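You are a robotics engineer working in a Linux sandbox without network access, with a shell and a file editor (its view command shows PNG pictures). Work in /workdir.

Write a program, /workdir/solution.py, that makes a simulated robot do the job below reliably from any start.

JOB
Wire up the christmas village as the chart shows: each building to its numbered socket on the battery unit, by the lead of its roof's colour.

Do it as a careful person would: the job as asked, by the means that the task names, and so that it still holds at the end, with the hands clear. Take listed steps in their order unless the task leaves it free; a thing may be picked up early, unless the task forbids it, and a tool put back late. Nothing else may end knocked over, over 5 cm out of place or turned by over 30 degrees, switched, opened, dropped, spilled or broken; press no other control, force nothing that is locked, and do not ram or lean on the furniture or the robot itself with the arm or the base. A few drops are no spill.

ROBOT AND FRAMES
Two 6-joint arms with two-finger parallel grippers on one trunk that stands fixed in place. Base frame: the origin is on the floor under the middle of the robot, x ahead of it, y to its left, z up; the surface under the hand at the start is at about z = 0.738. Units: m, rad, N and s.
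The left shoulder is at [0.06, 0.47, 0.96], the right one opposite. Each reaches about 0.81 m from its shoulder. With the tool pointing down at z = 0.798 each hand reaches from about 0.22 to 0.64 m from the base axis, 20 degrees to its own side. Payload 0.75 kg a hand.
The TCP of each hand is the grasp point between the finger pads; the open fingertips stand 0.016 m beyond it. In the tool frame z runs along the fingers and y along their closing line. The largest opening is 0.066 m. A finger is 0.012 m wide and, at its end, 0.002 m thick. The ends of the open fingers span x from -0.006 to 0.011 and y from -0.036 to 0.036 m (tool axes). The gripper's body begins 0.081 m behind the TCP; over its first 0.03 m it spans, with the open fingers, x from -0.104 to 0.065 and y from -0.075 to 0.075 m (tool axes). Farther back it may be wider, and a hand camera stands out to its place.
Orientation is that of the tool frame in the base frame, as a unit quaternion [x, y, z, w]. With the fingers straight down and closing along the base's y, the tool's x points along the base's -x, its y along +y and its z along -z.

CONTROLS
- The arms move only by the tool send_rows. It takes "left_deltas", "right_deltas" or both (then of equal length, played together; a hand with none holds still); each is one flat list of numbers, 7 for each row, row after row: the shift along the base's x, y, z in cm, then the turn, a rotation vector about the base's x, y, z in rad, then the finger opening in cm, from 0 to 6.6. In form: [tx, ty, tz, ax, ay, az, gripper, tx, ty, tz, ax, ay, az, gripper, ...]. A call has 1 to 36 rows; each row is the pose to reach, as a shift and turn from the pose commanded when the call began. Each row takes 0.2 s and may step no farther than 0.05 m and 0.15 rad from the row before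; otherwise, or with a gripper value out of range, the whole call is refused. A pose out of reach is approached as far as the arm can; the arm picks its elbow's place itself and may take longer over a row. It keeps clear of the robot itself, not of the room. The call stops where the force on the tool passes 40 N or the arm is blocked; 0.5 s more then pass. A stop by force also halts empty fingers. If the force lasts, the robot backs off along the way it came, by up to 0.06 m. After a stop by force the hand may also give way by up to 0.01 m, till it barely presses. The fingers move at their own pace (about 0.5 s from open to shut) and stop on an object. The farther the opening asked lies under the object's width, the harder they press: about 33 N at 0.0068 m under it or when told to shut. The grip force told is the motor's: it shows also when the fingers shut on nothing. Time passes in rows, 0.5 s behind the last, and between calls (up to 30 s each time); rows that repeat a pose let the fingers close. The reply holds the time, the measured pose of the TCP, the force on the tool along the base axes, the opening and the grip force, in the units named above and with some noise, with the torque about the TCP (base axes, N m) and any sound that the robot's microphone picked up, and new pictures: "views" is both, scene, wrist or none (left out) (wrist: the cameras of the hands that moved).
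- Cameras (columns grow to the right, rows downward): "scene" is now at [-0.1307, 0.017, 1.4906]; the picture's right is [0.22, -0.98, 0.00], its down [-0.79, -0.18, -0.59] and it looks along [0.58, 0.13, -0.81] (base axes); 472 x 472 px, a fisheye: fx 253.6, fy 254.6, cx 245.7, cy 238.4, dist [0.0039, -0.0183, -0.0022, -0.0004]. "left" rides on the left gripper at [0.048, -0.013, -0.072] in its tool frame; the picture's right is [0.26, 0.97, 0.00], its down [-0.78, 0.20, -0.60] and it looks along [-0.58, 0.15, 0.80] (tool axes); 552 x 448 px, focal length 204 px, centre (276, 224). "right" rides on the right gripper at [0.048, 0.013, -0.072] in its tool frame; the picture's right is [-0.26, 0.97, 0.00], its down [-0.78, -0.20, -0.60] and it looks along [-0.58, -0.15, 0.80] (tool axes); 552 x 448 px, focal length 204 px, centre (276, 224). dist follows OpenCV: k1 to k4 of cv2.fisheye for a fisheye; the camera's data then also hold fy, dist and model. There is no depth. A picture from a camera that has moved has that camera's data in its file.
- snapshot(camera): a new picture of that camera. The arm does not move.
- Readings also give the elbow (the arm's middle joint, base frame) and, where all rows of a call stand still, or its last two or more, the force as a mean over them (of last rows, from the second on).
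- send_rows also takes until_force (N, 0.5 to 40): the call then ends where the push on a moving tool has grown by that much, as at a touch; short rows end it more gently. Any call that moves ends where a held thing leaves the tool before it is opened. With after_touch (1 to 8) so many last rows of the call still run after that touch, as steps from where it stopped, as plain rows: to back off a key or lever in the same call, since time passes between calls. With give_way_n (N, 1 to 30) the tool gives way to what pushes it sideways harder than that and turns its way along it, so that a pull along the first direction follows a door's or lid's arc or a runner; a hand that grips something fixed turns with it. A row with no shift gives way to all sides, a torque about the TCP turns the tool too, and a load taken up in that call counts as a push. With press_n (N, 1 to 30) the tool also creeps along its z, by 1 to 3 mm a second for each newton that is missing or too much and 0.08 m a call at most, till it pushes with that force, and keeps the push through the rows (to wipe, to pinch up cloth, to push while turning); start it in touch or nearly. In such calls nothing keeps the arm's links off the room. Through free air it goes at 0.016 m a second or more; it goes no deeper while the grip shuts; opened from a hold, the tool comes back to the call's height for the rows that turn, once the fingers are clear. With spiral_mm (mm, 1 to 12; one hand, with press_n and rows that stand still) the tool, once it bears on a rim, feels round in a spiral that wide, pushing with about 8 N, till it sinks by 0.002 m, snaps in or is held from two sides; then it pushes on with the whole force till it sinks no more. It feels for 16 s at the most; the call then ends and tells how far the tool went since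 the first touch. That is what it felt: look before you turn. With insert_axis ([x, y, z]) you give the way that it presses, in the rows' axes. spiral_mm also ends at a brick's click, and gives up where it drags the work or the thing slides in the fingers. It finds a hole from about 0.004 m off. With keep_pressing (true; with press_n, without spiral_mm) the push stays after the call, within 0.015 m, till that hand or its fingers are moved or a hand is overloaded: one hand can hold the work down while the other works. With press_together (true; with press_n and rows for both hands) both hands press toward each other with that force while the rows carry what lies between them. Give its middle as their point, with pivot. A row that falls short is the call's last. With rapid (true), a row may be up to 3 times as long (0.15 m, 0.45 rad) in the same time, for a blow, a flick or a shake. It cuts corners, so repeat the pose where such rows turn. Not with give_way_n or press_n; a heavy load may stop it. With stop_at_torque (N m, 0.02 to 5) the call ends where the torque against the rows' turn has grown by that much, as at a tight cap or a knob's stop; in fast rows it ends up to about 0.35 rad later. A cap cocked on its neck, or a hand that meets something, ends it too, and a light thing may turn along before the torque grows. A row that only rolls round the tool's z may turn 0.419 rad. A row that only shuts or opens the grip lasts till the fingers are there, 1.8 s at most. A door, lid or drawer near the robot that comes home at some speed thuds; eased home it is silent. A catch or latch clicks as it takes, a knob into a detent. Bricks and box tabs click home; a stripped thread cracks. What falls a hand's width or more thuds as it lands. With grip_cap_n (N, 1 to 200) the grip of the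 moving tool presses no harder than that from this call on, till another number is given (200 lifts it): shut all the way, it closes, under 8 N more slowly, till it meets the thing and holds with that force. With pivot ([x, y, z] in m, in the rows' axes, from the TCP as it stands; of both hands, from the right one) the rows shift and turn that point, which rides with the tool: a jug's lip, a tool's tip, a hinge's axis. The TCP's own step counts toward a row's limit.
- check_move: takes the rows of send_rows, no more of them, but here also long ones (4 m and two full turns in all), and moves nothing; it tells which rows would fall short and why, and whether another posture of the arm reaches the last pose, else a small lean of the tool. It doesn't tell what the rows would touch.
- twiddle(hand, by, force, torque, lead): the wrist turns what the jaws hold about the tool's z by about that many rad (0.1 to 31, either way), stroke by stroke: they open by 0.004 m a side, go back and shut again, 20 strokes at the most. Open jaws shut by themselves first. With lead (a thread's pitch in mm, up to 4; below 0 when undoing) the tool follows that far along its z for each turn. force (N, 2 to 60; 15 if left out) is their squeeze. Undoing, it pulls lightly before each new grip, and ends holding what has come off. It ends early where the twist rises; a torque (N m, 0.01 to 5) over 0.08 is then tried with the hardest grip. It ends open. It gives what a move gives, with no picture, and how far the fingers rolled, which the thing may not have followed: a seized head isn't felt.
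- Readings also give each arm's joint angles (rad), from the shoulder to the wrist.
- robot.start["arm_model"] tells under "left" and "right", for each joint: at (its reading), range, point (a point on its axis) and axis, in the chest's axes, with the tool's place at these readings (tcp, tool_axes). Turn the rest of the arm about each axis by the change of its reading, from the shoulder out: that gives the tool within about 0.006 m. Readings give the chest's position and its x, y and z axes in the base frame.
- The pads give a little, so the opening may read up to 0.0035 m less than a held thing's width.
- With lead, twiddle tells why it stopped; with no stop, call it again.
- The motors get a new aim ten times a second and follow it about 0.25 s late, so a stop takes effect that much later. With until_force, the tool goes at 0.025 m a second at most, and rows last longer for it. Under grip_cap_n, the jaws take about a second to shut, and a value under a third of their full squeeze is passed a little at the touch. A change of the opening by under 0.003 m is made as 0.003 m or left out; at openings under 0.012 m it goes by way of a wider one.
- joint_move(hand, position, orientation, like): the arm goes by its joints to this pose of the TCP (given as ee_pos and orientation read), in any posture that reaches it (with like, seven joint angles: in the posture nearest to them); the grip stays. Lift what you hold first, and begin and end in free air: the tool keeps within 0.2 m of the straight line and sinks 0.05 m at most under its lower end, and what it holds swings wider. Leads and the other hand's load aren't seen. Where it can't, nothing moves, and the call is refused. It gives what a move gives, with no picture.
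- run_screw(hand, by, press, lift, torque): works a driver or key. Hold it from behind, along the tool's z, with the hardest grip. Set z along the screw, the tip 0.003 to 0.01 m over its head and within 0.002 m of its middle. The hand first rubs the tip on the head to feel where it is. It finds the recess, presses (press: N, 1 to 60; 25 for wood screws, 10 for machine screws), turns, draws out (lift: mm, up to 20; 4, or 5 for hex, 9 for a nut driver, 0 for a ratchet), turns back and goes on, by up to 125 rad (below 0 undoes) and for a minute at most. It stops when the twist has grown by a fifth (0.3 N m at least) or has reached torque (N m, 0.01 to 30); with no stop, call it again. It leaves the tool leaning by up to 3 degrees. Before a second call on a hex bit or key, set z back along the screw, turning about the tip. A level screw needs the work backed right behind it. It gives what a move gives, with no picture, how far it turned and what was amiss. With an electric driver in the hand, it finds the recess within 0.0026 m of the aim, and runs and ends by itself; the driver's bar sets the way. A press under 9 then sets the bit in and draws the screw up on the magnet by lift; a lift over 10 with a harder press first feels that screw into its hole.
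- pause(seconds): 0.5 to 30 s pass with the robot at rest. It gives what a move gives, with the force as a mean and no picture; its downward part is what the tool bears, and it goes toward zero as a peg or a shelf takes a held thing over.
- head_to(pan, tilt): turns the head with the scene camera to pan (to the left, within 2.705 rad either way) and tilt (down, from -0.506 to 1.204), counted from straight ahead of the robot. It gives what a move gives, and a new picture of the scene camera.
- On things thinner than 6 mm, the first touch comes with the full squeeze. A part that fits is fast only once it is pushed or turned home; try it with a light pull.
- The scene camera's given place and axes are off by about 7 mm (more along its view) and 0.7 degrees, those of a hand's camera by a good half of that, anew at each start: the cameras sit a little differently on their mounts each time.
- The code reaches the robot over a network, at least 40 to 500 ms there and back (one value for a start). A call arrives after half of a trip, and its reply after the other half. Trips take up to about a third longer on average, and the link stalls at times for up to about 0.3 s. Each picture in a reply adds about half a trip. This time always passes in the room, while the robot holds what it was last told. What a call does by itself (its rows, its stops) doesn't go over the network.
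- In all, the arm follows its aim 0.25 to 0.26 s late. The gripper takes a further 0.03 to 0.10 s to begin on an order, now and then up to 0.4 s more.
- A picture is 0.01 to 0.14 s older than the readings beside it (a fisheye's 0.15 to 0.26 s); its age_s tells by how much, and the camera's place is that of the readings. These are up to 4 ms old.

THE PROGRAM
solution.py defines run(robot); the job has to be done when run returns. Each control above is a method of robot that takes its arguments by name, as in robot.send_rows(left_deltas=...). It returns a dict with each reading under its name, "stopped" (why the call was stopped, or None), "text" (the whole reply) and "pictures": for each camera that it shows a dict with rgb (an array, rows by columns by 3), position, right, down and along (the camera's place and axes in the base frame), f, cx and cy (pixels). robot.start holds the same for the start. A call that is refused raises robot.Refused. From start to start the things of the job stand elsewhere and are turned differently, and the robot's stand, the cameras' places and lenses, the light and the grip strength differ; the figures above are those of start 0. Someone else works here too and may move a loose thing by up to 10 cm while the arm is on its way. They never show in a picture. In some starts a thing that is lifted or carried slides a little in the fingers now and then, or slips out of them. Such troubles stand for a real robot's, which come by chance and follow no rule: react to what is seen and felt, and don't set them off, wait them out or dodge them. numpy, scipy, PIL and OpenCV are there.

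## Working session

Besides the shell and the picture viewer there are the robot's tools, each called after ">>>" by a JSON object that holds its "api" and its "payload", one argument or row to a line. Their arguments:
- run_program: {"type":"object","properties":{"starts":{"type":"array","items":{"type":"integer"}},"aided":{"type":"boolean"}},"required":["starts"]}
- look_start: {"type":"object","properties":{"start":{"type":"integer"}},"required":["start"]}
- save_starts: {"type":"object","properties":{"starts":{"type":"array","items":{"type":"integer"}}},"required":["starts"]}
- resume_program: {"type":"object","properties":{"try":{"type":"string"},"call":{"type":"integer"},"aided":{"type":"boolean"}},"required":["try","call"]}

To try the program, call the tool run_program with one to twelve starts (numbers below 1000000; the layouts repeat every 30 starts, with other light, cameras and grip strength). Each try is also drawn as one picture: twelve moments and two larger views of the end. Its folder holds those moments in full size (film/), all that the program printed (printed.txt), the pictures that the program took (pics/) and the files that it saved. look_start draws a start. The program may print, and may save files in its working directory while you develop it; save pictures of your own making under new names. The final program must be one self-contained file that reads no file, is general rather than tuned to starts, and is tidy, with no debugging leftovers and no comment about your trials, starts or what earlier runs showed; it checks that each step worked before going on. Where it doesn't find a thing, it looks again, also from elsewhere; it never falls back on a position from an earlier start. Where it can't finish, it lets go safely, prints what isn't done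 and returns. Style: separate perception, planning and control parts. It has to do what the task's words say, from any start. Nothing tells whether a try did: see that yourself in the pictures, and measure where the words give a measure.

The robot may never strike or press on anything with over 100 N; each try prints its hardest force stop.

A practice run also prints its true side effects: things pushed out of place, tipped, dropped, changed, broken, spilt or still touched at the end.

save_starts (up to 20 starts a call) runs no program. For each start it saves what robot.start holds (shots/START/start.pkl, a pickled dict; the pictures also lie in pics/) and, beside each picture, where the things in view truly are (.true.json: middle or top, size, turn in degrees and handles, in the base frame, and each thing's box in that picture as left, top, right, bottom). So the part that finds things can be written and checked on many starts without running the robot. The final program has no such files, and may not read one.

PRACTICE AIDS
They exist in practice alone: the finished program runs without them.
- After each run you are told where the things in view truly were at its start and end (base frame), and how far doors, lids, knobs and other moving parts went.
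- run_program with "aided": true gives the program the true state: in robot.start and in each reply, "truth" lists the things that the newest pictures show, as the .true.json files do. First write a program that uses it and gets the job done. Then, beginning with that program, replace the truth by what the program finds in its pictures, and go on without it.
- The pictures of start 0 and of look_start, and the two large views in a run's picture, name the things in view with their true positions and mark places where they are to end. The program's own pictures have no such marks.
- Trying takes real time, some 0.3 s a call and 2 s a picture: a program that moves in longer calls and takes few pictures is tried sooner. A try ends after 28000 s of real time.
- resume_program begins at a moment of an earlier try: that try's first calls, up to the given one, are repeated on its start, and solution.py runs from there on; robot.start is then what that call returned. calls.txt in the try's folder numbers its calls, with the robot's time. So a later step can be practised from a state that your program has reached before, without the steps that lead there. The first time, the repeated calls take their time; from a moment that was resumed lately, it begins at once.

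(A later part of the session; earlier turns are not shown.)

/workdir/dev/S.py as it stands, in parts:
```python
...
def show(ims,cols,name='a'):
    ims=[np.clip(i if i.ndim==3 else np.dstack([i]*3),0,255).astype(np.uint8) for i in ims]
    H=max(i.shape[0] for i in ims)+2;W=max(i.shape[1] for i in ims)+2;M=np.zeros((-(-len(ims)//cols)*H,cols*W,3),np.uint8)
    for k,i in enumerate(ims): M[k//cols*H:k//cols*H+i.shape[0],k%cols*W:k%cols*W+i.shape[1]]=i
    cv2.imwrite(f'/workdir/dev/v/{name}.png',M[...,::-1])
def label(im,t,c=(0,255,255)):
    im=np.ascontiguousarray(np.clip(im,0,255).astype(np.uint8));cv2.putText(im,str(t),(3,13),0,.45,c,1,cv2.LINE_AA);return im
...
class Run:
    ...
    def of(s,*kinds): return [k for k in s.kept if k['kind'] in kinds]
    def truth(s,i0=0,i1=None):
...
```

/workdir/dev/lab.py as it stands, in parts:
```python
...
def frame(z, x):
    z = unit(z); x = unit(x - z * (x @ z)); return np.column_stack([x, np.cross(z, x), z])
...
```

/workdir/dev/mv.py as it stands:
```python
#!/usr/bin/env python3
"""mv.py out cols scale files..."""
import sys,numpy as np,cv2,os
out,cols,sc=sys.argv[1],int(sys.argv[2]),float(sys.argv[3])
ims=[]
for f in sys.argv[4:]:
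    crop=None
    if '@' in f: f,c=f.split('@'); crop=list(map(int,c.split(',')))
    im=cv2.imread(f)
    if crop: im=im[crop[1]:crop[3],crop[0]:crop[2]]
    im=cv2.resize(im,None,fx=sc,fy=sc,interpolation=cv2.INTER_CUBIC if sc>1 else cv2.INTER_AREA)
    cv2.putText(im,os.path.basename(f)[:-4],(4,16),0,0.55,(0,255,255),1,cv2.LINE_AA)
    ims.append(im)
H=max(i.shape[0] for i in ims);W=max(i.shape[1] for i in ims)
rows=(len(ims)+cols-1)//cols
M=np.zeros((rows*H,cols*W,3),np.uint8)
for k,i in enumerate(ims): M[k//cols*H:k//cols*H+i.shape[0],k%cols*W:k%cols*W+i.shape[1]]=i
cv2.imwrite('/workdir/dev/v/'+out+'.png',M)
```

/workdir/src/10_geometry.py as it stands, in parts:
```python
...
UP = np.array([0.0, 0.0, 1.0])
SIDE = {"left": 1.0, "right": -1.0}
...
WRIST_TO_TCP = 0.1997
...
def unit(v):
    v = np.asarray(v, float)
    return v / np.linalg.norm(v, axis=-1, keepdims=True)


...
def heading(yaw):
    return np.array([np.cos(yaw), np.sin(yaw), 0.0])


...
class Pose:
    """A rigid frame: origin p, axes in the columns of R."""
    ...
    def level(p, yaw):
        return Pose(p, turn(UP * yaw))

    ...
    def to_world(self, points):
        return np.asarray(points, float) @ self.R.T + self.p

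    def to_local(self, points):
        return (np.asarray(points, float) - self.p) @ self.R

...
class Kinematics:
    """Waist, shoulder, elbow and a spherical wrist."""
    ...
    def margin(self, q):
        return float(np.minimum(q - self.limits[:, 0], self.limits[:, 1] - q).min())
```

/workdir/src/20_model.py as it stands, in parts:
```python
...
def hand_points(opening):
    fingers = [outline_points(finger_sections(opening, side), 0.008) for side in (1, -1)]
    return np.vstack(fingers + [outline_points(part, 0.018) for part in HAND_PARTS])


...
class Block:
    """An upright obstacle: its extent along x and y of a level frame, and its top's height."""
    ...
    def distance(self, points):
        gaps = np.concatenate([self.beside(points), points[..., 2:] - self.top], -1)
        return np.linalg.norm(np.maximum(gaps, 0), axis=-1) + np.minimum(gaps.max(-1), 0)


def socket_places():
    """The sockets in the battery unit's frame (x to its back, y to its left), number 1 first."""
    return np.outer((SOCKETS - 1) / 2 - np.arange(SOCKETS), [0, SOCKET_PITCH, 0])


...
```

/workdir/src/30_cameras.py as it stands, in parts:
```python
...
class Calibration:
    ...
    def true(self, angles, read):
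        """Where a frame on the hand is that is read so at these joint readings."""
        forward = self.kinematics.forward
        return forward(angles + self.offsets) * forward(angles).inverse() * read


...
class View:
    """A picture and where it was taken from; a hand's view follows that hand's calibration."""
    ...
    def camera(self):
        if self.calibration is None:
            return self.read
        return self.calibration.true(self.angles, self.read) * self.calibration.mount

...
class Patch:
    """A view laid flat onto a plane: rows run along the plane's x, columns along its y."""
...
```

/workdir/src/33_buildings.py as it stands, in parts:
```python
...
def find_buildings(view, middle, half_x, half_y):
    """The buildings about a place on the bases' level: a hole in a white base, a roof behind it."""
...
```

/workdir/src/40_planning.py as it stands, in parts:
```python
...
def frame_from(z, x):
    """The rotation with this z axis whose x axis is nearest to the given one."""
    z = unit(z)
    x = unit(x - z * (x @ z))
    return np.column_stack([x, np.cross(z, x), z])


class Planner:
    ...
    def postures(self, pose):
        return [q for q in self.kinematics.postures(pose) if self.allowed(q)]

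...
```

View /workdir/dev/v/a.png

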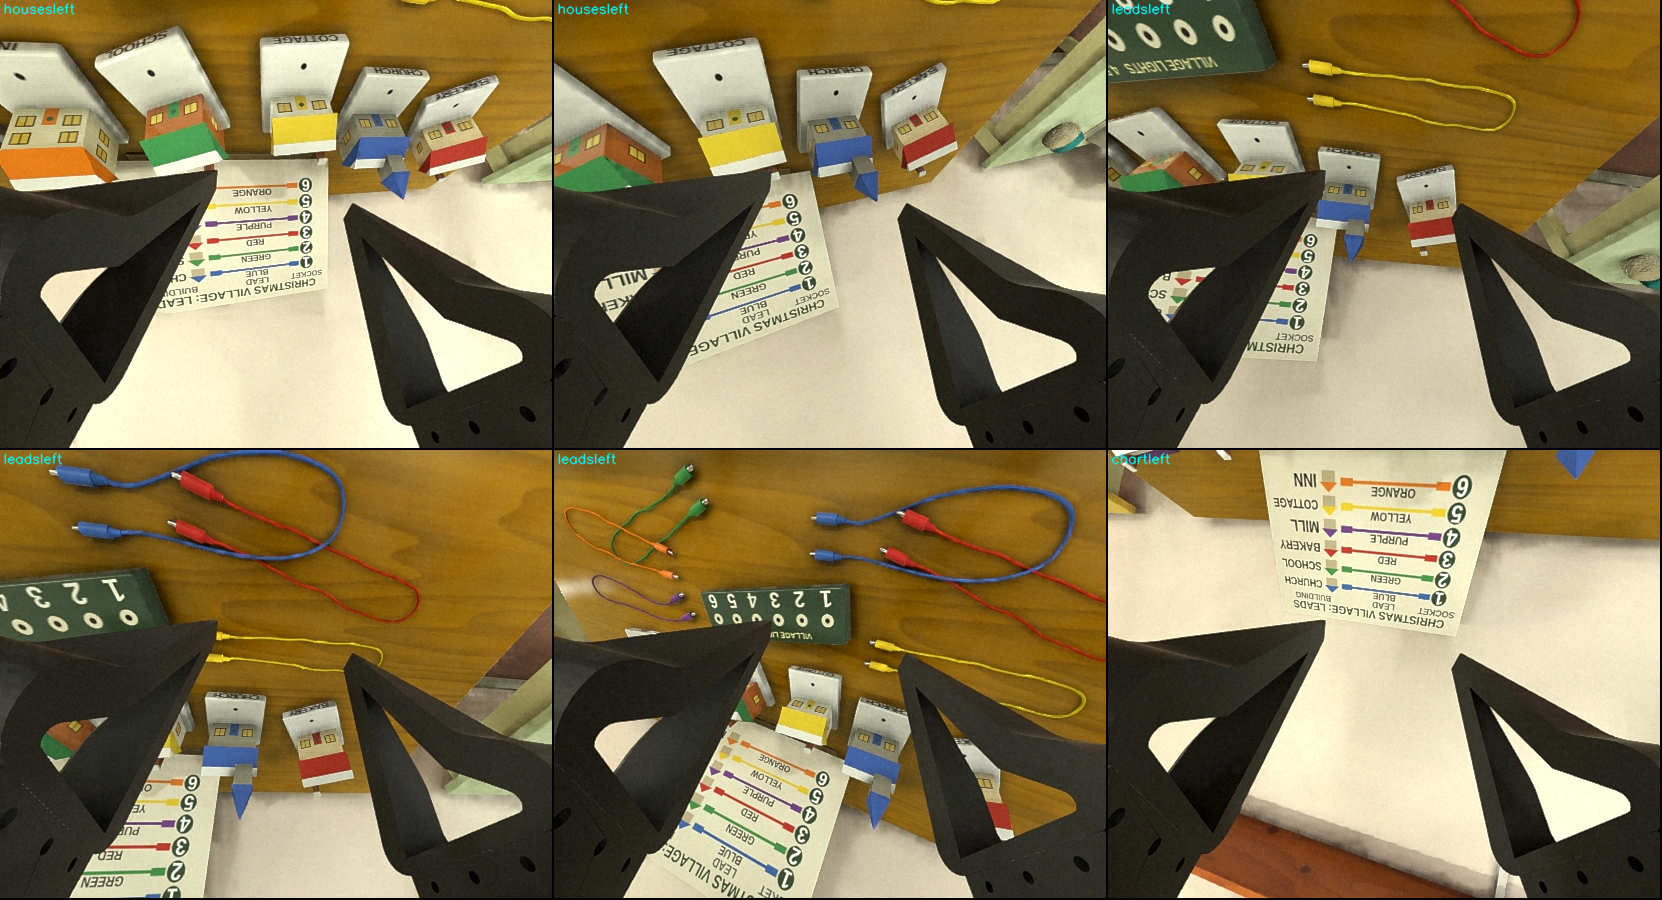

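View /workdir/dev/v/b.png

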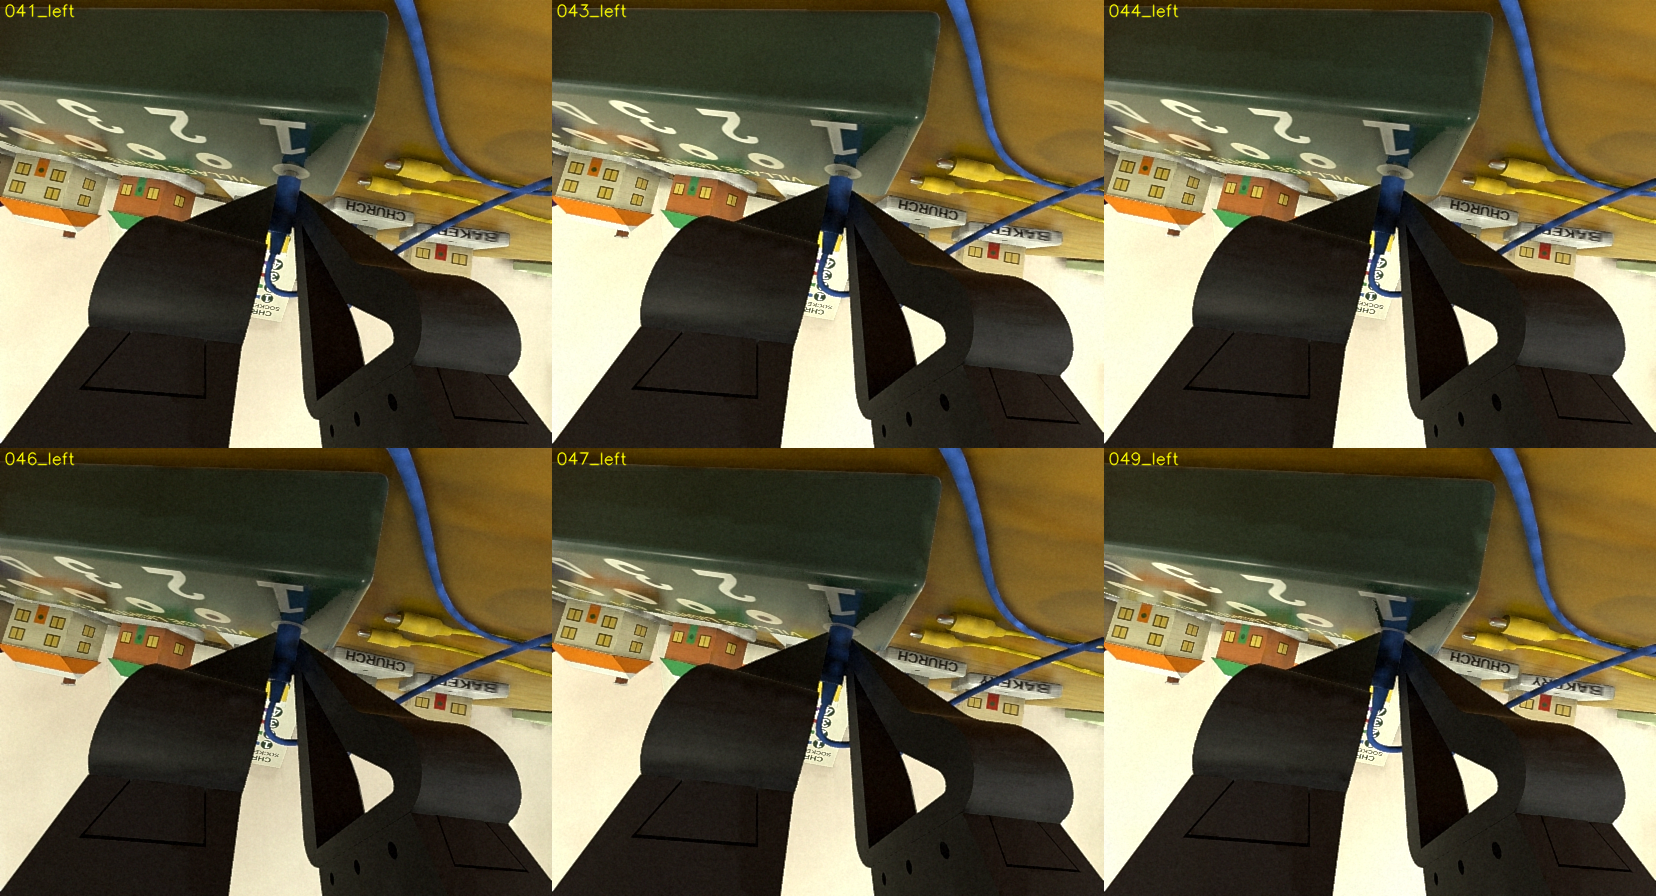

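```bash
cd /workdir && ls shots | tr '\n' ' '; ls shots/3 shots/3/pics; python3 - <<'E'
import json,glob
for s in (3,):
    for f in glob.glob(f'/workdir/shots/{s}/pics/*.true.json'):
        d=json.load(open(f));print(f,type(d));print([t['name'] for t in (d if isinstance(d,list) else d['things'])])
E
ls dev dev/v | tr '\n' ' '
```

```text
0 1 10 11 12 13 14 15 16 17 18 19 2 20 21 22 23 24 25 26 27 28 29 3 4 5 6 7 8 9 shots/3:
pics
start.pkl

shots/3/pics:
000_left.json
000_left.png
000_left.true.json
000_right.json
000_right.png
000_right.true.json
000_scene.json
000_scene.png
000_scene.true.json
/workdir/shots/3/pics/000_scene.true.json <class 'dict'>
['red lead', 'red plug', 'red plug', 'blue lead', 'blue plug', 'blue plug', 'yellow lead', 'yellow plug', 'yellow plug', 'green lead', 'green plug', 'green plug', 'orange lead', 'orange plug', 'orange plug', 'purple lead']
/workdir/shots/3/pics/000_right.true.json <class 'dict'>
['red lead', 'red plug', 'red plug', 'blue lead', 'blue plug', 'blue plug', 'yellow lead', 'yellow plug', 'yellow plug', 'green lead', 'green plug', 'green plug', 'orange lead', 'orange plug', 'orange plug', 'purple lead']
/workdir/shots/3/pics/000_left.true.json <class 'dict'>
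['red lead', 'red plug', 'red plug', 'blue lead', 'blue plug', 'blue plug', 'yellow lead', 'yellow plug', 'yellow plug', 'green lead', 'green plug', 'green plug', 'orange lead', 'orange plug', 'orange plug', 'purple lead']
dev: S.py T.png __pycache__ base.py build.sh cal4.pkl calib.pkl calib.py calstudy.py cam.py e1.py e2.py ed.py fit.py lab.py mont.py mont2.py mv.py t.py t2.py tail.py v  dev/v: a.png b.png m_left_0.png m_left_1.png m_left_2.png m_left_3.png m_left_4.png m_right_0.png m_right_1.png m_right_2.png m_right_3.png m_right_4.png m_scene_0.png m_scene_1.png m_scene_2.png m_scene_3.png m_scene_4.png o_0.png o_1.png 
```

```bash
cd /workdir && cat > dev/mklay.py <<'E'
import sys;sys.path.insert(0,'/workdir/dev')
from S import *
names=['013_start1']+[f'014_start{i}' for i in (2,3,4,6,7,8,9,10,11,12)]+['015_start5']+[f'016_start{i}' for i in (0,14,15,16,23,26)]
COL=dict(bakery='red',church='blue',cottage='yellow',school='green',inn='orange',mill='purple')
L={}
for n in names:
    r=Run(n);T=r.truth();s=int(n.split('start')[1]);d=dict(run=n,plugs={},holes={})
    v=r.kept[-1]['village'];d['unit']=(v.unit.p,v.unit.yaw);d['table']=v.table
    for k,t in T.items():
        if 'plug' in k: d['plugs'][k.split()[0]]=[(np.array(u['centre']),np.radians(u['yaw']+90)) for u in t]; d['table']=min(u['foot_top_z'][0] for u in t)+.0005 if 'red' in k else d['table']
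        elif k.startswith('model'):
            yaw=np.radians(t['yaw']+90);p=np.array(t['centre'])-heading(yaw)*0.04;p[2]=t['foot_top_z'][0]+.018;d['holes'][COL[k.split()[1]]]=(p,yaw)
        elif k.startswith('battery'):
            yaw=np.radians(t['yaw']+90);p=np.array(t['centre'])+heading(yaw)*0.004;p[2]=t['foot_top_z'][1];d['unit']=(p,yaw)
        elif 'chart' in k: d['chart']=t
    for k in r.of('houses'):
        view=r.view(k);vv=k['village']
        for b in find_buildings(view,np.r_[vv.unit.p[0]+.12,0,vv.table+.018],.14,.55):
            if all(np.linalg.norm(b.frame.p-p)>.04 for p,_ in d['holes'].values()):
                hue=cv2.cvtColor(b.roof[None,None].astype(np.float32),cv2.COLOR_RGB2HSV)[0,0,0]
                c=min(dict(red=0,orange=26,yellow=55,green=128,blue=220,purple=290).items(),key=lambda kv:abs((hue-kv[1]+180)%360-180))[0]
                d['holes'].setdefault(c,(b.frame.p,b.frame.yaw))
    L[s]=d;print(s,len(d['holes']),[len(p) for p in d['plugs'].values()],d['unit'][0],round(np.degrees(d['unit'][1])),d.get('chart',{}).get('centre'),d.get('chart',{}).get('yaw'))
pickle.dump(L,open('/workdir/dev/lay.pkl','wb'))
E
python3 dev/mklay.py
```

```text
1 6 [2, 2, 2, 2, 2, 2] [ 0.39 -0.11  0.78] 10 None None
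2 6 [2, 2, 2, 2, 2, 2] [0.47 0.06 0.77] -10 None None
3 5 [2, 2, 2, 2, 2, 2] [ 0.44 -0.01  0.78] -9 None None
4 6 [2, 2, 2, 2, 2, 2] [ 0.43 -0.08  0.77] 8 None None
6 6 [2, 2, 2, 2, 2, 1] [ 0.44 -0.01  0.77] -12 None None
7 6 [2, 2, 2, 2, 2, 1] [ 0.49 -0.07  0.77] -22 None None
8 6 [2, 2, 2, 2, 2, 2] [ 0.4  -0.03  0.78] -8 None None
9 6 [2, 2, 2, 2, 2, 2] [ 0.4  -0.07  0.78] 6 None None
10 6 [2, 2, 2, 2, 2, 2] [0.44 0.08 0.77] 10 None None
11 6 [2, 2, 2, 2, 2, 2] [0.42 0.05 0.78] -8 [0.783, -0.021, 0.877] -99.0
12 6 [2, 2, 2, 2, 2, 2] [0.48 0.01 0.78] -4 None None
5 3 [2, 2, 2, 2, 2, 2] [ 0.46 -0.01  0.78] -16 None None
0 6 [2, 2, 2, 2, 2, 2] [0.42 0.06 0.77] 8 [0.789, 0.011, 0.872] -96.0
14 6 [2, 2, 2, 2, 2, 2] [0.46 0.09 0.78] 19 None None
15 6 [2, 2, 2, 2, 2, 1] [ 0.47 -0.11  0.78] -5 None None
16 6 [2, 2, 2, 2, 2, 2] [0.49 0.   0.78] 5 None None
23 6 [2, 2, 2, 2, 2, 2] [ 0.44 -0.07  0.79] 8 None None
26 6 [2, 2, 2, 2, 2, 2] [0.47 0.01 0.77] 7 None None
```

```bash
cd /workdir && cat > dev/t.py <<'E'
import sys;sys.path.insert(0,'/workdir/dev')
from S import *
L=pickle.load(open('/workdir/dev/lay.pkl','rb'))
s0=pickle.load(open('/workdir/shots/0/start.pkl','rb'))
kin={h:Kinematics(h,s0['arm_model'][h],s0['chest position']) for h in SIDE}
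print(np.degrees(kin['left'].limits).T)
def pickR(d,b): return frame_from(d*np.cos(b)-UP*np.sin(b),UP)
def plugR(d,b): return frame_from(d*np.sin(b)-UP*np.cos(b),-UP)
G=np.array([0,0,.01]);CH=dict(blue=0,green=1,red=2,purple=3,yellow=4,orange=5)
def ok(h,P,reach=.585):
    if np.linalg.norm(P.p-P.R[:,2]*WRIST_TO_TCP-kin[h].shoulder)>reach: return False
    return any(kin[h].margin(q)>.12 and abs(q[4])>.25 for q in kin[h].postures(P))
for s,d in sorted(L.items()):
    U=Pose.level(*d['unit']);t=d['table']
    B=[Block(U,(-.044,.036),(-.125,.125),t+.036)]
    for p,y in d['holes'].values(): B+=[Block(Pose.level(p,y),(-.022,.102),(-.05,.05),t+.018),Block(Pose.level(p,y),(.03,.102),(-.05,.05),t+.16)]
    cl=lambda P,o:min(b.distance(P.to_world(hand_points(o))).min() for b in B)
    out=[]
    for c in ('red','blue','yellow','green','orange','purple'):
        own='left' if c in('red','blue','yellow') else 'right';w=c[0]+':'
        for p,y in d['plugs'][c]:
            best='X'
            for dy in (0,12,-12,25,-25):
                R=pickR(heading(y+np.radians(dy)),np.radians(47));P=Pose(p-R@G,R)
                if ok(own,P) and cl(P,.024)>.003: best={0:'.',12:'1',25:'2'}[abs(dy)];break
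            if best=='X':
                R=pickR(heading(y),np.radians(47));P=Pose(p-R@G,R);best='C' if ok(own,P) else 'R'
            w+=best
        for tgt in (d['holes'].get(c,(None,))[0],U.to_world(socket_places()[CH[c]])):
            if tgt is None: w+=' -----';continue
            n=[]
            for h in (own,[x for x in SIDE if x!=own][0]):
                k=0
                for a in range(-180,180,10):
                    R=plugR(heading(np.radians(a)),np.radians(47));P=Pose(tgt+UP*.013-R@G,R)
                    k+=ok(h,P) and cl(P,.024)>.003
                n.append(k)
            w+=' %2d/%-2d'%tuple(n)
        out.append(w)
    print('%2d'%s,' | '.join(out))
E
python3 dev/t.py
```

```text
[[-175. -104.    2. -175. -105. -175.]
 [ 175.   70.  178.  175.  126.  175.]]
 0 r:..  0/0  18/8  | b:.1  9/0  24/3  | y:..  9/0  12/12 | g:..  4/2   6/21 | o:..  8/0  13/9  | p:2. 13/0   9/14
 1 r:.. 14/0   0/0  | b:..  7/0   0/0  | y:.1  3/5   0/0  | g:..  0/0   0/0  | o:..  0/0   0/0  | p:..  0/0   0/0 
 2 r:1. 12/0  14/6  | b:..  8/0  17/0  | y:..  7/0  10/10 | g:..  0/0   2/16 | o:..  7/0  13/8  | p:.1  6/0   8/12
 3 r:.. -----  0/0  | b:..  0/0   0/0  | y:..  0/0   0/0  | g:..  0/0   0/0  | o:.1  0/0   0/0  | p:.1  0/0   0/0 
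 4 r:..  9/0   8/16 | b:..  9/0  12/11 | y:12  3/4   0/19 | g:.. 10/0  13/10 | o:.. 10/0  20/0  | p:.. 13/0  18/5 
 5 r:.. ----- 10/10 | b:.. ----- 13/6  | y:..  7/0   8/16 | g:..  3/0   6/13 | o:.. 10/0  18/7  | p:.. ----- 12/9 
 6 r:.. 14/0   0/0  | b:..  6/0   0/0  | y:.1  3/0   0/0  | g:..  3/0   0/0  | o:..  7/0   0/0  | p:.  0/0   0/0 
 7 r:..  9/0   5/11 | b:..  6/0   8/6  | y:.1  0/3   2/18 | g:.1  4/0  10/8  | o:.. 11/0  22/0  | p:. 15/0  14/5 
 8 r:..  0/0   0/0  | b:..  0/0   0/0  | y:..  0/0   0/0  | g:..  0/0   0/0  | o:..  0/0   0/0  | p:12  0/0   0/0 
 9 r:..  0/0   0/0  | b:..  0/0   0/0  | y:..  0/0   0/0  | g:..  0/0   0/0  | o:..  0/0   0/0  | p:..  0/0   0/0 
10 r:.. 14/0  20/6  | b:..  8/0  25/0  | y:12  7/0  12/10 | g:..  1/3   5/22 | o:..  8/0  12/9  | p:.1  6/0   8/15
11 r:..  0/0   0/0  | b:..  0/0   0/0  | y:12  0/0   0/0  | g:..  0/0   0/0  | o:..  0/0   0/0  | p:..  0/0   0/0 
12 r:.. 15/0  11/8  | b:..  0/0  13/4  | y:..  0/0   7/14 | g:..  3/0   7/13 | o:..  9/0  15/7  | p:..  5/0  10/9 
14 r:11 10/0  17/6  | b:.. 11/0  25/0  | y:..  5/0  11/8  | g:..  0/4   3/22 | o:..  6/0   9/8  | p:..  7/0   7/14
15 r:..  7/0   6/14 | b:..  5/0   8/10 | y:..  0/0   0/20 | g:..  6/0  14/7  | o:.1  6/0  23/0  | p:. 15/0  18/0 
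16 r:.1  0/0   0/0  | b:..  0/0   0/0  | y:..  0/0   0/0  | g:..  0/0   0/0  | o:..  0/0   0/0  | p:..  0/0   0/0 
23 r:..  0/0   0/0  | b:..  0/0   0/0  | y:.1  0/0   0/0  | g:..  0/0   0/0  | o:..  0/0   0/0  | p:.2  0/0   0/0 
26 r:..  9/0  11/8  | b:.. 10/0  18/5  | y:.C  3/0   6/12 | g:..  3/0   6/14 | o:..  9/0  13/5  | p:..  8/0  10/9 
```

```bash
cd /workdir && python3 - <<'E'
import pickle,numpy as np
L=pickle.load(open('/workdir/dev/lay.pkl','rb'))
for d in L.values():
    d['table']=t=float(np.median([p[2] for P in d['plugs'].values() for p,_ in P]))-.006
    d['unit'][0][2]=t+.036
    for p,_ in d['holes'].values(): p[2]=t+.018
pickle.dump(L,open('/workdir/dev/lay.pkl','wb'))
E
python3 dev/t.py
```

```text
[[-175. -104.    2. -175. -105. -175.]
 [ 175.   70.  178.  175.  126.  175.]]
 0 r:..  7/0  18/8  | b:.1  9/0  24/3  | y:..  9/0  12/12 | g:..  4/2   6/21 | o:..  8/0  13/9  | p:2. 13/0   9/14
 1 r:.. 14/0   8/22 | b:..  7/0  13/16 | y:.1  3/5   2/23 | g:.. 10/0  20/10 | o:.. 12/0  24/0  | p:.. 14/0  21/6 
 2 r:1. 12/0  14/6  | b:..  8/0  17/0  | y:..  7/0  10/10 | g:..  0/0   2/16 | o:..  7/0  13/8  | p:.1  6/0   8/12
 3 r:.. ----- 12/10 | b:..  7/0  16/6  | y:..  6/0   9/17 | g:..  4/0   9/14 | o:.1 10/0  22/7  | p:.1 12/0  13/10
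 4 r:..  9/0   8/16 | b:..  9/0  12/11 | y:12  3/4   0/19 | g:.. 10/0  13/10 | o:.. 10/0  20/0  | p:.. 13/0  18/5 
 5 r:.. ----- 10/10 | b:.. ----- 13/6  | y:..  7/0   8/16 | g:..  3/0   6/13 | o:.. 10/0  18/7  | p:.. ----- 12/9 
 6 r:.. 14/0  12/10 | b:..  6/0  16/4  | y:.1  3/0   8/16 | g:..  3/0   7/14 | o:..  7/0  20/6  | p:. 14/0  12/9 
 7 r:..  9/0   4/11 | b:..  6/0   8/6  | y:.1  0/2   2/19 | g:.1  4/0  10/8  | o:.. 11/0  22/0  | p:. 15/0  14/5 
 8 r:.. 10/0  14/13 | b:..  9/0  18/9  | y:..  5/0   8/22 | g:..  6/4  11/14 | o:..  8/0  25/6  | p:12 14/0  17/10
 9 r:.. 10/0  11/16 | b:..  8/0  17/11 | y:..  5/4   6/24 | g:..  4/0  13/14 | o:..  8/0  26/3  | p:.. 15/0  21/8 
10 r:.. 14/0  20/6  | b:..  8/0  25/0  | y:12  7/0  12/10 | g:..  1/3   5/22 | o:..  8/0  12/9  | p:.1  6/0   8/15
11 r:.. 11/0  17/8  | b:..  7/0  23/2  | y:12  8/0  12/13 | g:..  4/2   6/21 | o:.. 11/0  16/10 | p:.. 10/0  11/14
12 r:.. 15/0  11/8  | b:..  8/0  13/4  | y:..  5/0   7/14 | g:..  3/0   7/13 | o:..  9/0  15/7  | p:..  5/0  10/9 
14 r:11 10/0  17/6  | b:.. 11/0  25/0  | y:..  5/0  11/8  | g:..  0/4   3/22 | o:..  6/0   9/8  | p:..  7/0   7/14
15 r:..  7/0   6/14 | b:..  5/0   8/10 | y:..  0/0   0/20 | g:..  6/0  14/6  | o:.1  6/0  23/0  | p:. 15/0  18/0 
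16 r:.1  9/0  11/8  | b:..  7/0  15/6  | y:..  4/0   8/12 | g:..  4/0   7/13 | o:..  8/0  14/5  | p:..  9/0  10/8 
23 r:.. 15/0  10/14 | b:..  5/0  14/10 | y:.1  6/5   4/20 | g:..  9/0  12/11 | o:..  7/0  23/0  | p:.2 13/0  17/6 
26 r:..  9/0  11/8  | b:.. 10/0  18/5  | y:.C  3/0   6/12 | g:..  3/0   6/14 | o:..  9/0  13/5  | p:..  8/0  10/9 
```

```bash
cd /workdir && cat > dev/t2.py <<'E'
exec(open('/workdir/dev/t.py').read().split("for s,d in")[0])
for s,d in sorted(L.items()):
    U=Pose.level(*d['unit']);t=d['table']
    B=[Block(U,(-.044,.036),(-.125,.125),t+.036),Block(U,(-1,1),(-1,1),t)]
    for p,y in d['holes'].values(): B+=[Block(Pose.level(p,y),(-.022,.102),(-.05,.05),t+.018),Block(Pose.level(p,y),(.03,.102),(-.05,.05),t+.16)]
    cl=lambda P,o:min(b.distance(P.to_world(hand_points(o))).min() for b in B)
    for c,own in (('yellow','left'),('green','right')):
        for nm,tgt in (('house',d['holes'][c][0]),('unit',U.to_world(socket_places()[CH[c]]))):
            res=[]
            for h in (own,[x for x in SIDE if x!=own][0]):
                for b in (45,47,50,53,56,60):
                    best=9.99
                    for a in range(-90,91,3):
                        R=plugR(heading(np.radians(a)),np.radians(b));P=Pose(tgt+UP*.013-R@G,R);w=np.linalg.norm(P.p-P.R[:,2]*WRIST_TO_TCP-kin[h].shoulder)
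                        if w<best and cl(P,.022)>.003: best=w
                    res.append(best)
            if res[1]>.575: print(s,c,nm,np.round(U.to_local(tgt)*1e3)[:2],(np.array(res)*1e3).round().astype(int))
E
python3 dev/t2.py
```

```text
[[-175. -104.    2. -175. -105. -175.]
 [ 175.   70.  178.  175.  126.  175.]]
2 green house [149.  -9.] [ 594  589 9990 9990 9990 9990  568  564 9990 9990 9990 9990]
7 yellow house [96. 92.] [ 591  586 9990 9990 9990 9990  565  560 9990 9990 9990 9990]
14 green house [122. -78.] [ 607  602 9990 9990 9990 9990  539  535 9990 9990 9990 9990]
15 yellow unit [ -0. -60.] [ 613  609 9990 9990 9990 9990  359  354 9990 9990 9990 9990]
```

```bash
cd /workdir && cat > dev/t.py <<'E'
import sys;sys.path.insert(0,'/workdir/dev')
from S import *
L=pickle.load(open('/workdir/dev/lay.pkl','rb'))
ims=[];DB=[]
for s,d in sorted(L.items()):
    r=Run(d['run']);W={}
    for k in r.of('houses'):
        v=r.view(k);vv=k['village']
        W.setdefault(k['hand'],[]).extend(b.white for b in find_buildings(v,np.r_[vv.unit.p[0]+.12,0,vv.table+.018],.14,.55))
    W={h:np.median(w,0) for h,w in W.items()}
    V=[(k,r.view(k)) for k in r.of('leads')]
    row=[]
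    for c in ('red','yellow','orange','purple'):
        P=np.array([p for p,_ in d['plugs'][c]]);m=P.mean(0)
        def q(kv):
            p=Patch(kv[1],Pose(np.r_[m[:2],kv[0]['village'].table+.006]),.05,.05,.005);return p.seen.mean()-np.linalg.norm(kv[1].camera.p-m)
        k,v=max(V,key=q);p=Patch(v,Pose(np.r_[m[:2],k['village'].table+.006]),.05,.05,.0006)
        ims.append(label(p.rgb[::-1,::-1],f'{s}{c[0]}'))
    print(s,{h:w.round() for h,w in W.items()})
show(ims,12)
E
python3 dev/t.py
```

```text
0 {'left': array([216., 217., 191.], dtype=float32), 'right': array([175., 161., 151.], dtype=float32)}
1 {'left': array([185., 172., 158.], dtype=float32), 'right': array([203., 180., 148.], dtype=float32)}
2 {'left': array([214., 207., 212.], dtype=float32), 'right': array([218., 211., 221.], dtype=float32)}
3 {'left': array([205., 194., 170.], dtype=float32), 'right': array([227., 237., 224.], dtype=float32)}
4 {'left': array([192., 170., 156.], dtype=float32), 'right': array([164., 146., 131.], dtype=float32)}Traceback (most recent call last):
  File "/workdir/dev/t.py", line 17, in <module>
    k,v=max(V,key=q);p=Patch(v,Pose(np.r_[m[:2],k['village'].table+.006]),.05,.05,.0006)
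        ~~~^^^^^^^^^
ValueError: max() iterable argument is empty
```

View /workdir/dev/v/a.png

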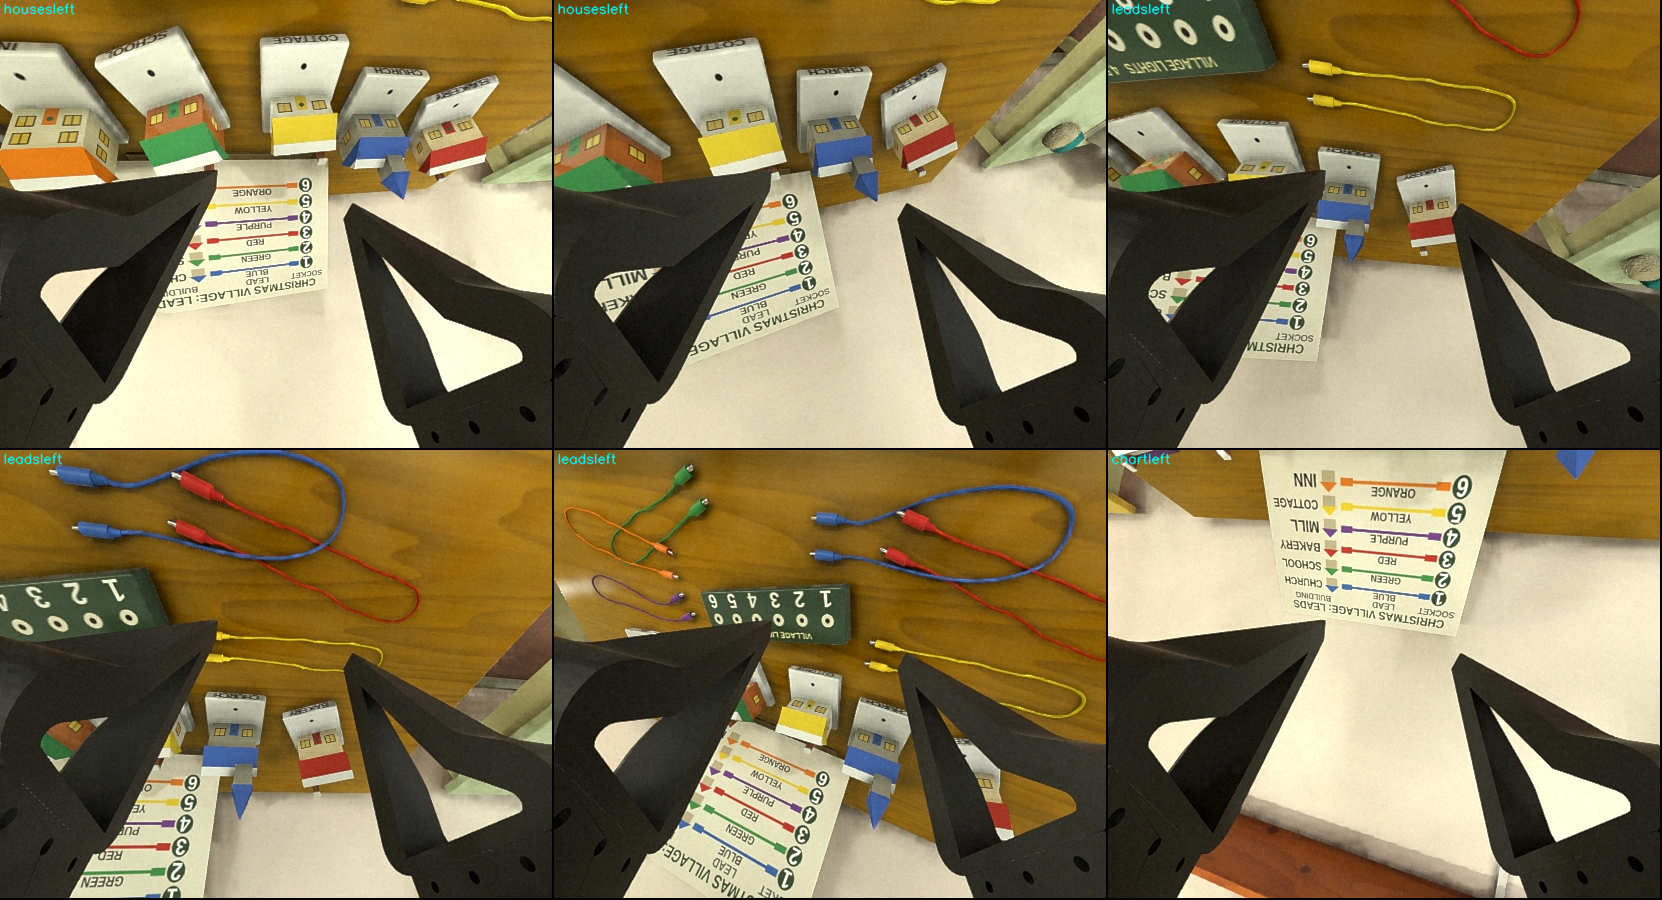

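```bash
cd /workdir && cat > dev/mkdb.py <<'E'
import sys;sys.path.insert(0,'/workdir/dev')
from S import *
L=pickle.load(open('/workdir/dev/lay.pkl','rb'))
DB=[]
for s,d in sorted(L.items()):
    r=Run(d['run'] if s!=5 else '014_start5');W={}
    for k in r.of('houses'):
        v=r.view(k);vv=k['village']
        W.setdefault(k['hand'],[]).extend(b.white for b in find_buildings(v,np.r_[vv.unit.p[0]+.12,0,vv.table+.018],.14,.55))
    W={h:np.median(w,0) for h,w in W.items()}
    for k in r.of('leads','chart','houses','scene'):
        v=r.view(k);c=v.camera;vv=k['village']
        pic=dict(rgb=v.rgb.astype(np.uint8),position=c.p,right=c.R[:,0],down=c.R[:,1],along=c.R[:,2],f=v.lens.focal[0],fy=v.lens.focal[1],cx=v.lens.centre[0]+.5,cy=v.lens.centre[1]+.5)
        if v.lens.fisheye is not None: pic.update(model='fisheye',dist=v.lens.fisheye)
        DB.append(dict(s=s,kind=k['kind'],hand=k['hand'],pic=pic,free=v.free,white=W.get(k['hand']),table=vv.table,unit=(vv.unit.p,vv.unit.yaw) if vv.unit else None))
pickle.dump(DB,open('/workdir/dev/db.pkl','wb'));print(len(DB))
E
python3 dev/mkdb.py; cat >> dev/S.py <<'E'
def db(*kinds):
    L=pickle.load(open('/workdir/dev/lay.pkl','rb'))
    for e in pickle.load(open('/workdir/dev/db.pkl','rb')):
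        if e['kind'] in kinds: yield dict(e,view=View(e['pic'],free=e['free']),lay=L[e['s']])
E
cat > dev/t.py <<'E'
import sys;sys.path.insert(0,'/workdir/dev')
from S import *
import itertools
ims=[]
for s,V in itertools.groupby(db('leads'),lambda e:e['s']):
    V=list(V)
    for c in ('red','yellow','orange','purple'):
        m=np.mean([p for p,_ in V[0]['lay']['plugs'][c]],0)
        def q(e):
            p=Patch(e['view'],Pose(np.r_[m[:2],e['table']+.006]),.05,.05,.005);return p.seen.mean()-np.linalg.norm(e['view'].camera.p-m)
        e=max(V,key=q);p=Patch(e['view'],Pose(np.r_[m[:2],e['table']+.006]),.05,.05,.0008)
        ims.append(label(p.rgb[::-1,::-1],f'{s}{c[0]}'))
show(ims,12)
E
python3 dev/t.py
```

```text
268
```

View /workdir/dev/v/a.png

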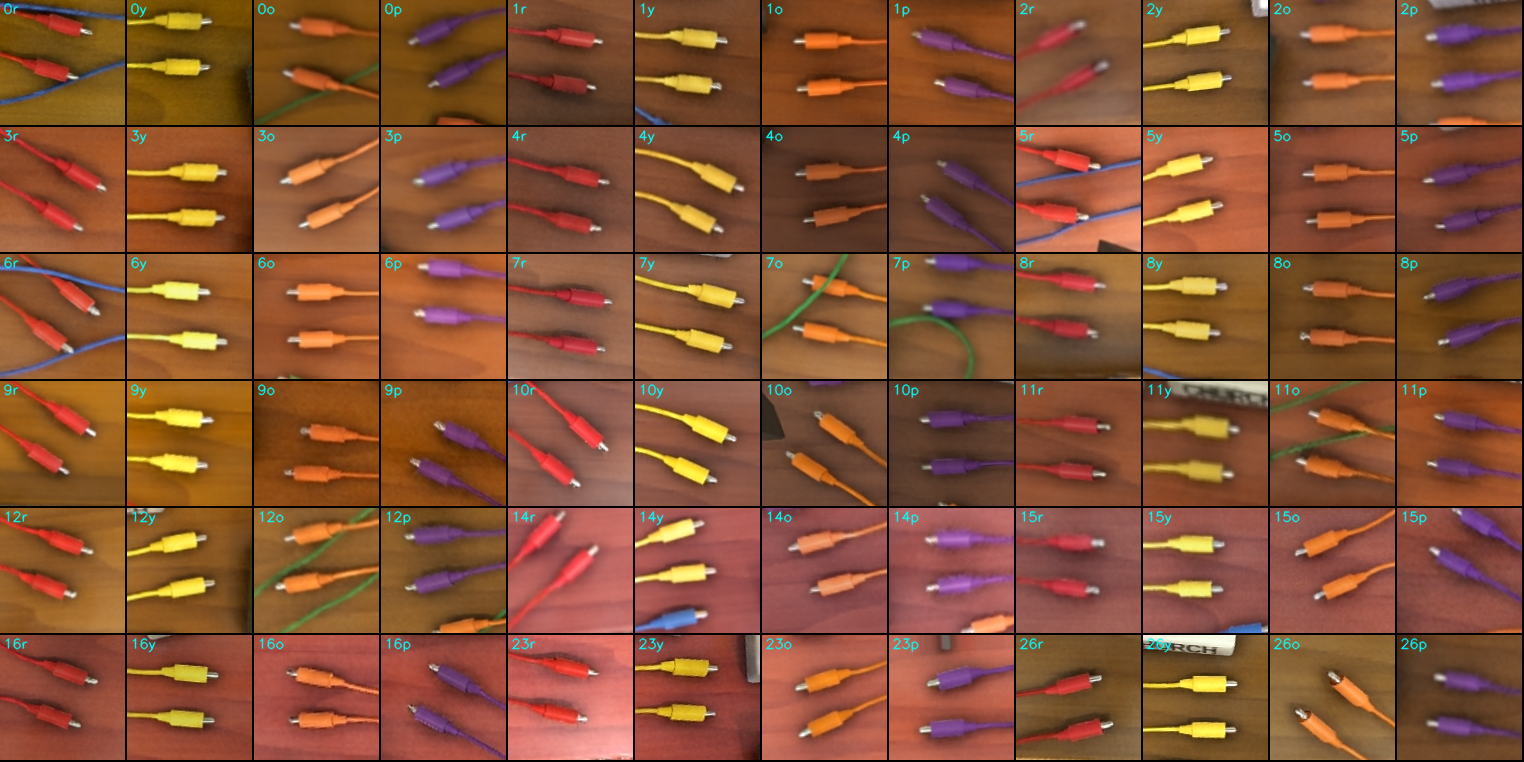

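```bash
cd /workdir && ls runs/00[6-9]_start0/pics/*.png | tr '\n' ' '; cut -c1-220 runs/009_start0/lab.txt | head -40;  cut -c1-260 runs/010_start0/lab.txt
```

```text
runs/006_start0/pics/000_left.png runs/006_start0/pics/000_right.png runs/006_start0/pics/000_scene.png runs/006_start0/pics/004_left.png runs/006_start0/pics/005_left.png runs/006_start0/pics/013_left.png runs/006_start0/pics/015_right.png runs/006_start0/pics/016_left.png runs/006_start0/pics/017_left.png runs/006_start0/pics/018_right.png runs/006_start0/pics/022_left.png runs/006_start0/pics/023_right.png runs/006_start0/pics/075_left.png runs/006_start0/pics/076_left.png runs/006_start0/pics/077_right.png runs/007_start0/pics/000_left.png runs/007_start0/pics/000_right.png runs/007_start0/pics/000_scene.png runs/007_start0/pics/010_left.png runs/007_start0/pics/011_left.png runs/007_start0/pics/019_left.png runs/007_start0/pics/020_right.png runs/007_start0/pics/021_left.png runs/007_start0/pics/022_left.png runs/007_start0/pics/023_right.png runs/008_start0/pics/028_left.png runs/008_start0/pics/028_scene.png runs/008_start0/pics/029_left.png runs/008_start0/pics/030_right.png runs/008_start0/pics/031_left.png runs/008_start0/pics/033_left.png runs/008_start0/pics/035_right.png runs/009_start0/pics/038_right.png runs/009_start0/pics/039_left.png runs/009_start0/pics/040_left.png runs/009_start0/pics/042_right.png runs/009_start0/pics/043_left.png runs/009_start0/pics/044_left.png runs/009_start0/pics/045_left.png runs/009_start0/pics/046_left.png runs/009_start0/pics/048_left.png runs/009_start0/pics/049_left.png runs/009_start0/pics/050_left.png 1 send  46.8  [400.5 158.3 805.1] F [0.6, 0.3, 1.1] w 0.0104 32.6 cmd-q [  0 -11  -9  13  -4 -16] 
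       [([0.402, 0.156, 0.797], 0, [0.775, 0.82]), ([0.331, 0.135, 0.744], 90, [0.737, 0.75]), ([0.416, 0.058, 0.756], 0, [0.738, 0.774])]
2 send {'press_n': 15, 'spiral_mm': 5, 'insert_axis': [0, 0, -1]} 64.6  [402.3 159.5 798.3] F [7.2, -1.9, 5.7] w 0.0104 33.2 cmd-q [  -8  -45  -16  104   43 -133] {'the left tool went since the first touch': [0.0007, 0.0
       [([0.405, 0.157, 0.791], 1, [0.768, 0.814]), ([0.331, 0.135, 0.744], 90, [0.737, 0.75]), ([0.415, 0.058, 0.756], 0, [0.738, 0.774])]
["left joints allow a turn about the tool's z of: [2.269, -3.665]", 'the left tool went since the first touch: [0.0007, 0.001, -0.0052]']
4 send  66.3  [401.8 159.7 798.1] F [8.6, -4.0, 5.3] w 0.0104 33.6 cmd-q [  -8  -57  -15  120   44 -150] 
       [([0.404, 0.157, 0.791], 0, [0.768, 0.814]), ([0.331, 0.135, 0.744], 90, [0.737, 0.75]), ([0.415, 0.058, 0.756], 0, [0.738, 0.774])]
["left joints allow a turn about the tool's z of: [2.269, -3.665]"]
5 send  67.5  [400.1 160.  798.1] F [7.5, -4.4, 1.3] w 0.0104 32.9 cmd-q [ -12  -62  -15  120   41 -153] 
       [([0.403, 0.158, 0.791], 1, [0.768, 0.814]), ([0.33, 0.135, 0.744], 90, [0.737, 0.75]), ([0.415, 0.058, 0.756], 0, [0.738, 0.774])]
["left joints allow a turn about the tool's z of: [2.269, -3.84]"]
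6 send  68.8  [396.  160.5 798.2] F [6.9, -4.2, -2.1] w 0.0104 32.8 cmd-q [ -17  -65  -20  108   33 -144] 
       [([0.398, 0.158, 0.791], 2, [0.768, 0.814]), ([0.328, 0.133, 0.744], 90, [0.737, 0.75]), ([0.412, 0.059, 0.756], 0, [0.738, 0.774])]
["left joints allow a turn about the tool's z of: [2.269, -3.84]"]
7 send  70.1  [393.1 160.8 798. ] F [4.1, -4.7, -2.8] w 0.0104 33.4 cmd-q [ -21  -71  -24  111   28 -149] 
       [([0.395, 0.159, 0.791], 1, [0.768, 0.814]), ([0.326, 0.133, 0.744], 90, [0.737, 0.75]), ([0.411, 0.06, 0.756], 0, [0.738, 0.774])]
["left joints allow a turn about the tool's z of: [2.269, -3.84]"]
8 send  71.3  [389.9 161.1 798.2] F [3.4, -4.3, -4.5] w 0.0104 33.4 cmd-q [ -26  -77  -30  117   26 -160] 
       [([0.392, 0.159, 0.791], 1, [0.768, 0.814]), ([0.325, 0.132, 0.744], 90, [0.737, 0.75]), ([0.409, 0.061, 0.756], 0, [0.738, 0.774])]
["left joints allow a turn about the tool's z of: [2.269, -3.84]"]
9 send  72.5  [386.3 162.  798.1] F [1.6, -4.5, -6.7] w 0.0104 33.2 cmd-q [ -31  -81  -35  111   20 -157] 
       [([0.389, 0.16, 0.791], 1, [0.768, 0.814]), ([0.322, 0.131, 0.744], 90, [0.737, 0.75]), ([0.407, 0.062, 0.756], 0, [0.738, 0.774])]
["left joints allow a turn about the tool's z of: [2.094, -3.84]"]
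10 send  73.7  [385.5 162.1 801.5] F [1.0, -4.0, -8.0] w 0.0104 32.6 cmd-q [ -31  -80  -38  112   19 -156] 
       [([0.388, 0.16, 0.794], 1, [0.772, 0.817]), ([0.322, 0.131, 0.744], 90, [0.737, 0.75]), ([0.406, 0.062, 0.758], 1, [0.738, 0.778])]
["left joints allow a turn about the tool's z of: [2.094, -3.84]"]
1 send {'press_n': 10, 'insert_axis': [0, 0, -1]} 67.8  [402.  159.6 797.9] F [3.6, 1.4, 12.6] w 0.0104 33.3 cmd-q [-2 -1 -3 11  7 -9] 
       [([0.404, 0.157, 0.791], 1, [0.768, 0.814]), ([0.415, 0.058, 0.756], 0, [0.738, 0.774])] b 48.6 [0.11, -0.13, -0.02]
2 send {'press_n': 15, 'insert_axis': [0, 0, -1]} 71.0  [402.1 159.6 797.7] F [0.7, 3.5, 14.5] w 0.0104 33.1 cmd-q [ -4  -3  -3  17  11 -20] 
       [([0.404, 0.157, 0.791], 1, [0.768, 0.814]), ([0.415, 0.058, 0.756], 0, [0.738, 0.774])] b 48.7 [0.07, -0.14, 0.04]
3 send {'press_n': 20, 'insert_axis': [0, 0, -1]} 74.2  [402.3 159.3 794.2] F [-4.3, 6.7, 21.1] w 0.0104 33.1 cmd-q [ -4 -17  -4  45  18 -56] {'heard': 'snap'}
       [([0.404, 0.157, 0.787], 0, [0.764, 0.81]), ([0.415, 0.058, 0.756], 0, [0.738, 0.774])] b 49.0 [0.15, -0.13, 0.01]
4 send {'press_n': 25, 'insert_axis': [0, 0, -1]} 77.5  [402.7 159.3 792.8] F [-6.9, 10.7, 25.5] w 0.0104 32.8 cmd-q [ -6 -22  -4  62  25 -74] 
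       [([0.404, 0.157, 0.787], 0, [0.764, 0.81]), ([0.415, 0.058, 0.756], 0, [0.738, 0.774])] b 49.6 [0.21, -0.13, 0.06]
5 send {'press_n': 30, 'insert_axis': [0, 0, -1]} 80.7  [403.5 159.2 790.2] F [-11.9, 13.2, 31.6] w 0.0104 33.1 cmd-q [  -6  -33   -4   86   35 -104] 
       [([0.404, 0.157, 0.787], 0, [0.764, 0.81]), ([0.415, 0.058, 0.756], 0, [0.738, 0.774])] b 50.0 [0.28, -0.09, 0.08]
```

```bash
cd /workdir && C=@190,90,390,290; python3 dev/mv.py b 4 2 runs/007_start0/pics/010_left.png$C runs/007_start0/pics/019_left.png$C runs/007_start0/pics/021_left.png$C runs/007_start0/pics/022_left.png$C runs/008_start0/pics/028_left.png$C runs/008_start0/pics/029_left.png$C runs/008_start0/pics/031_left.png$C runs/008_start0/pics/033_left.png$C
```

```text
(no output)
```

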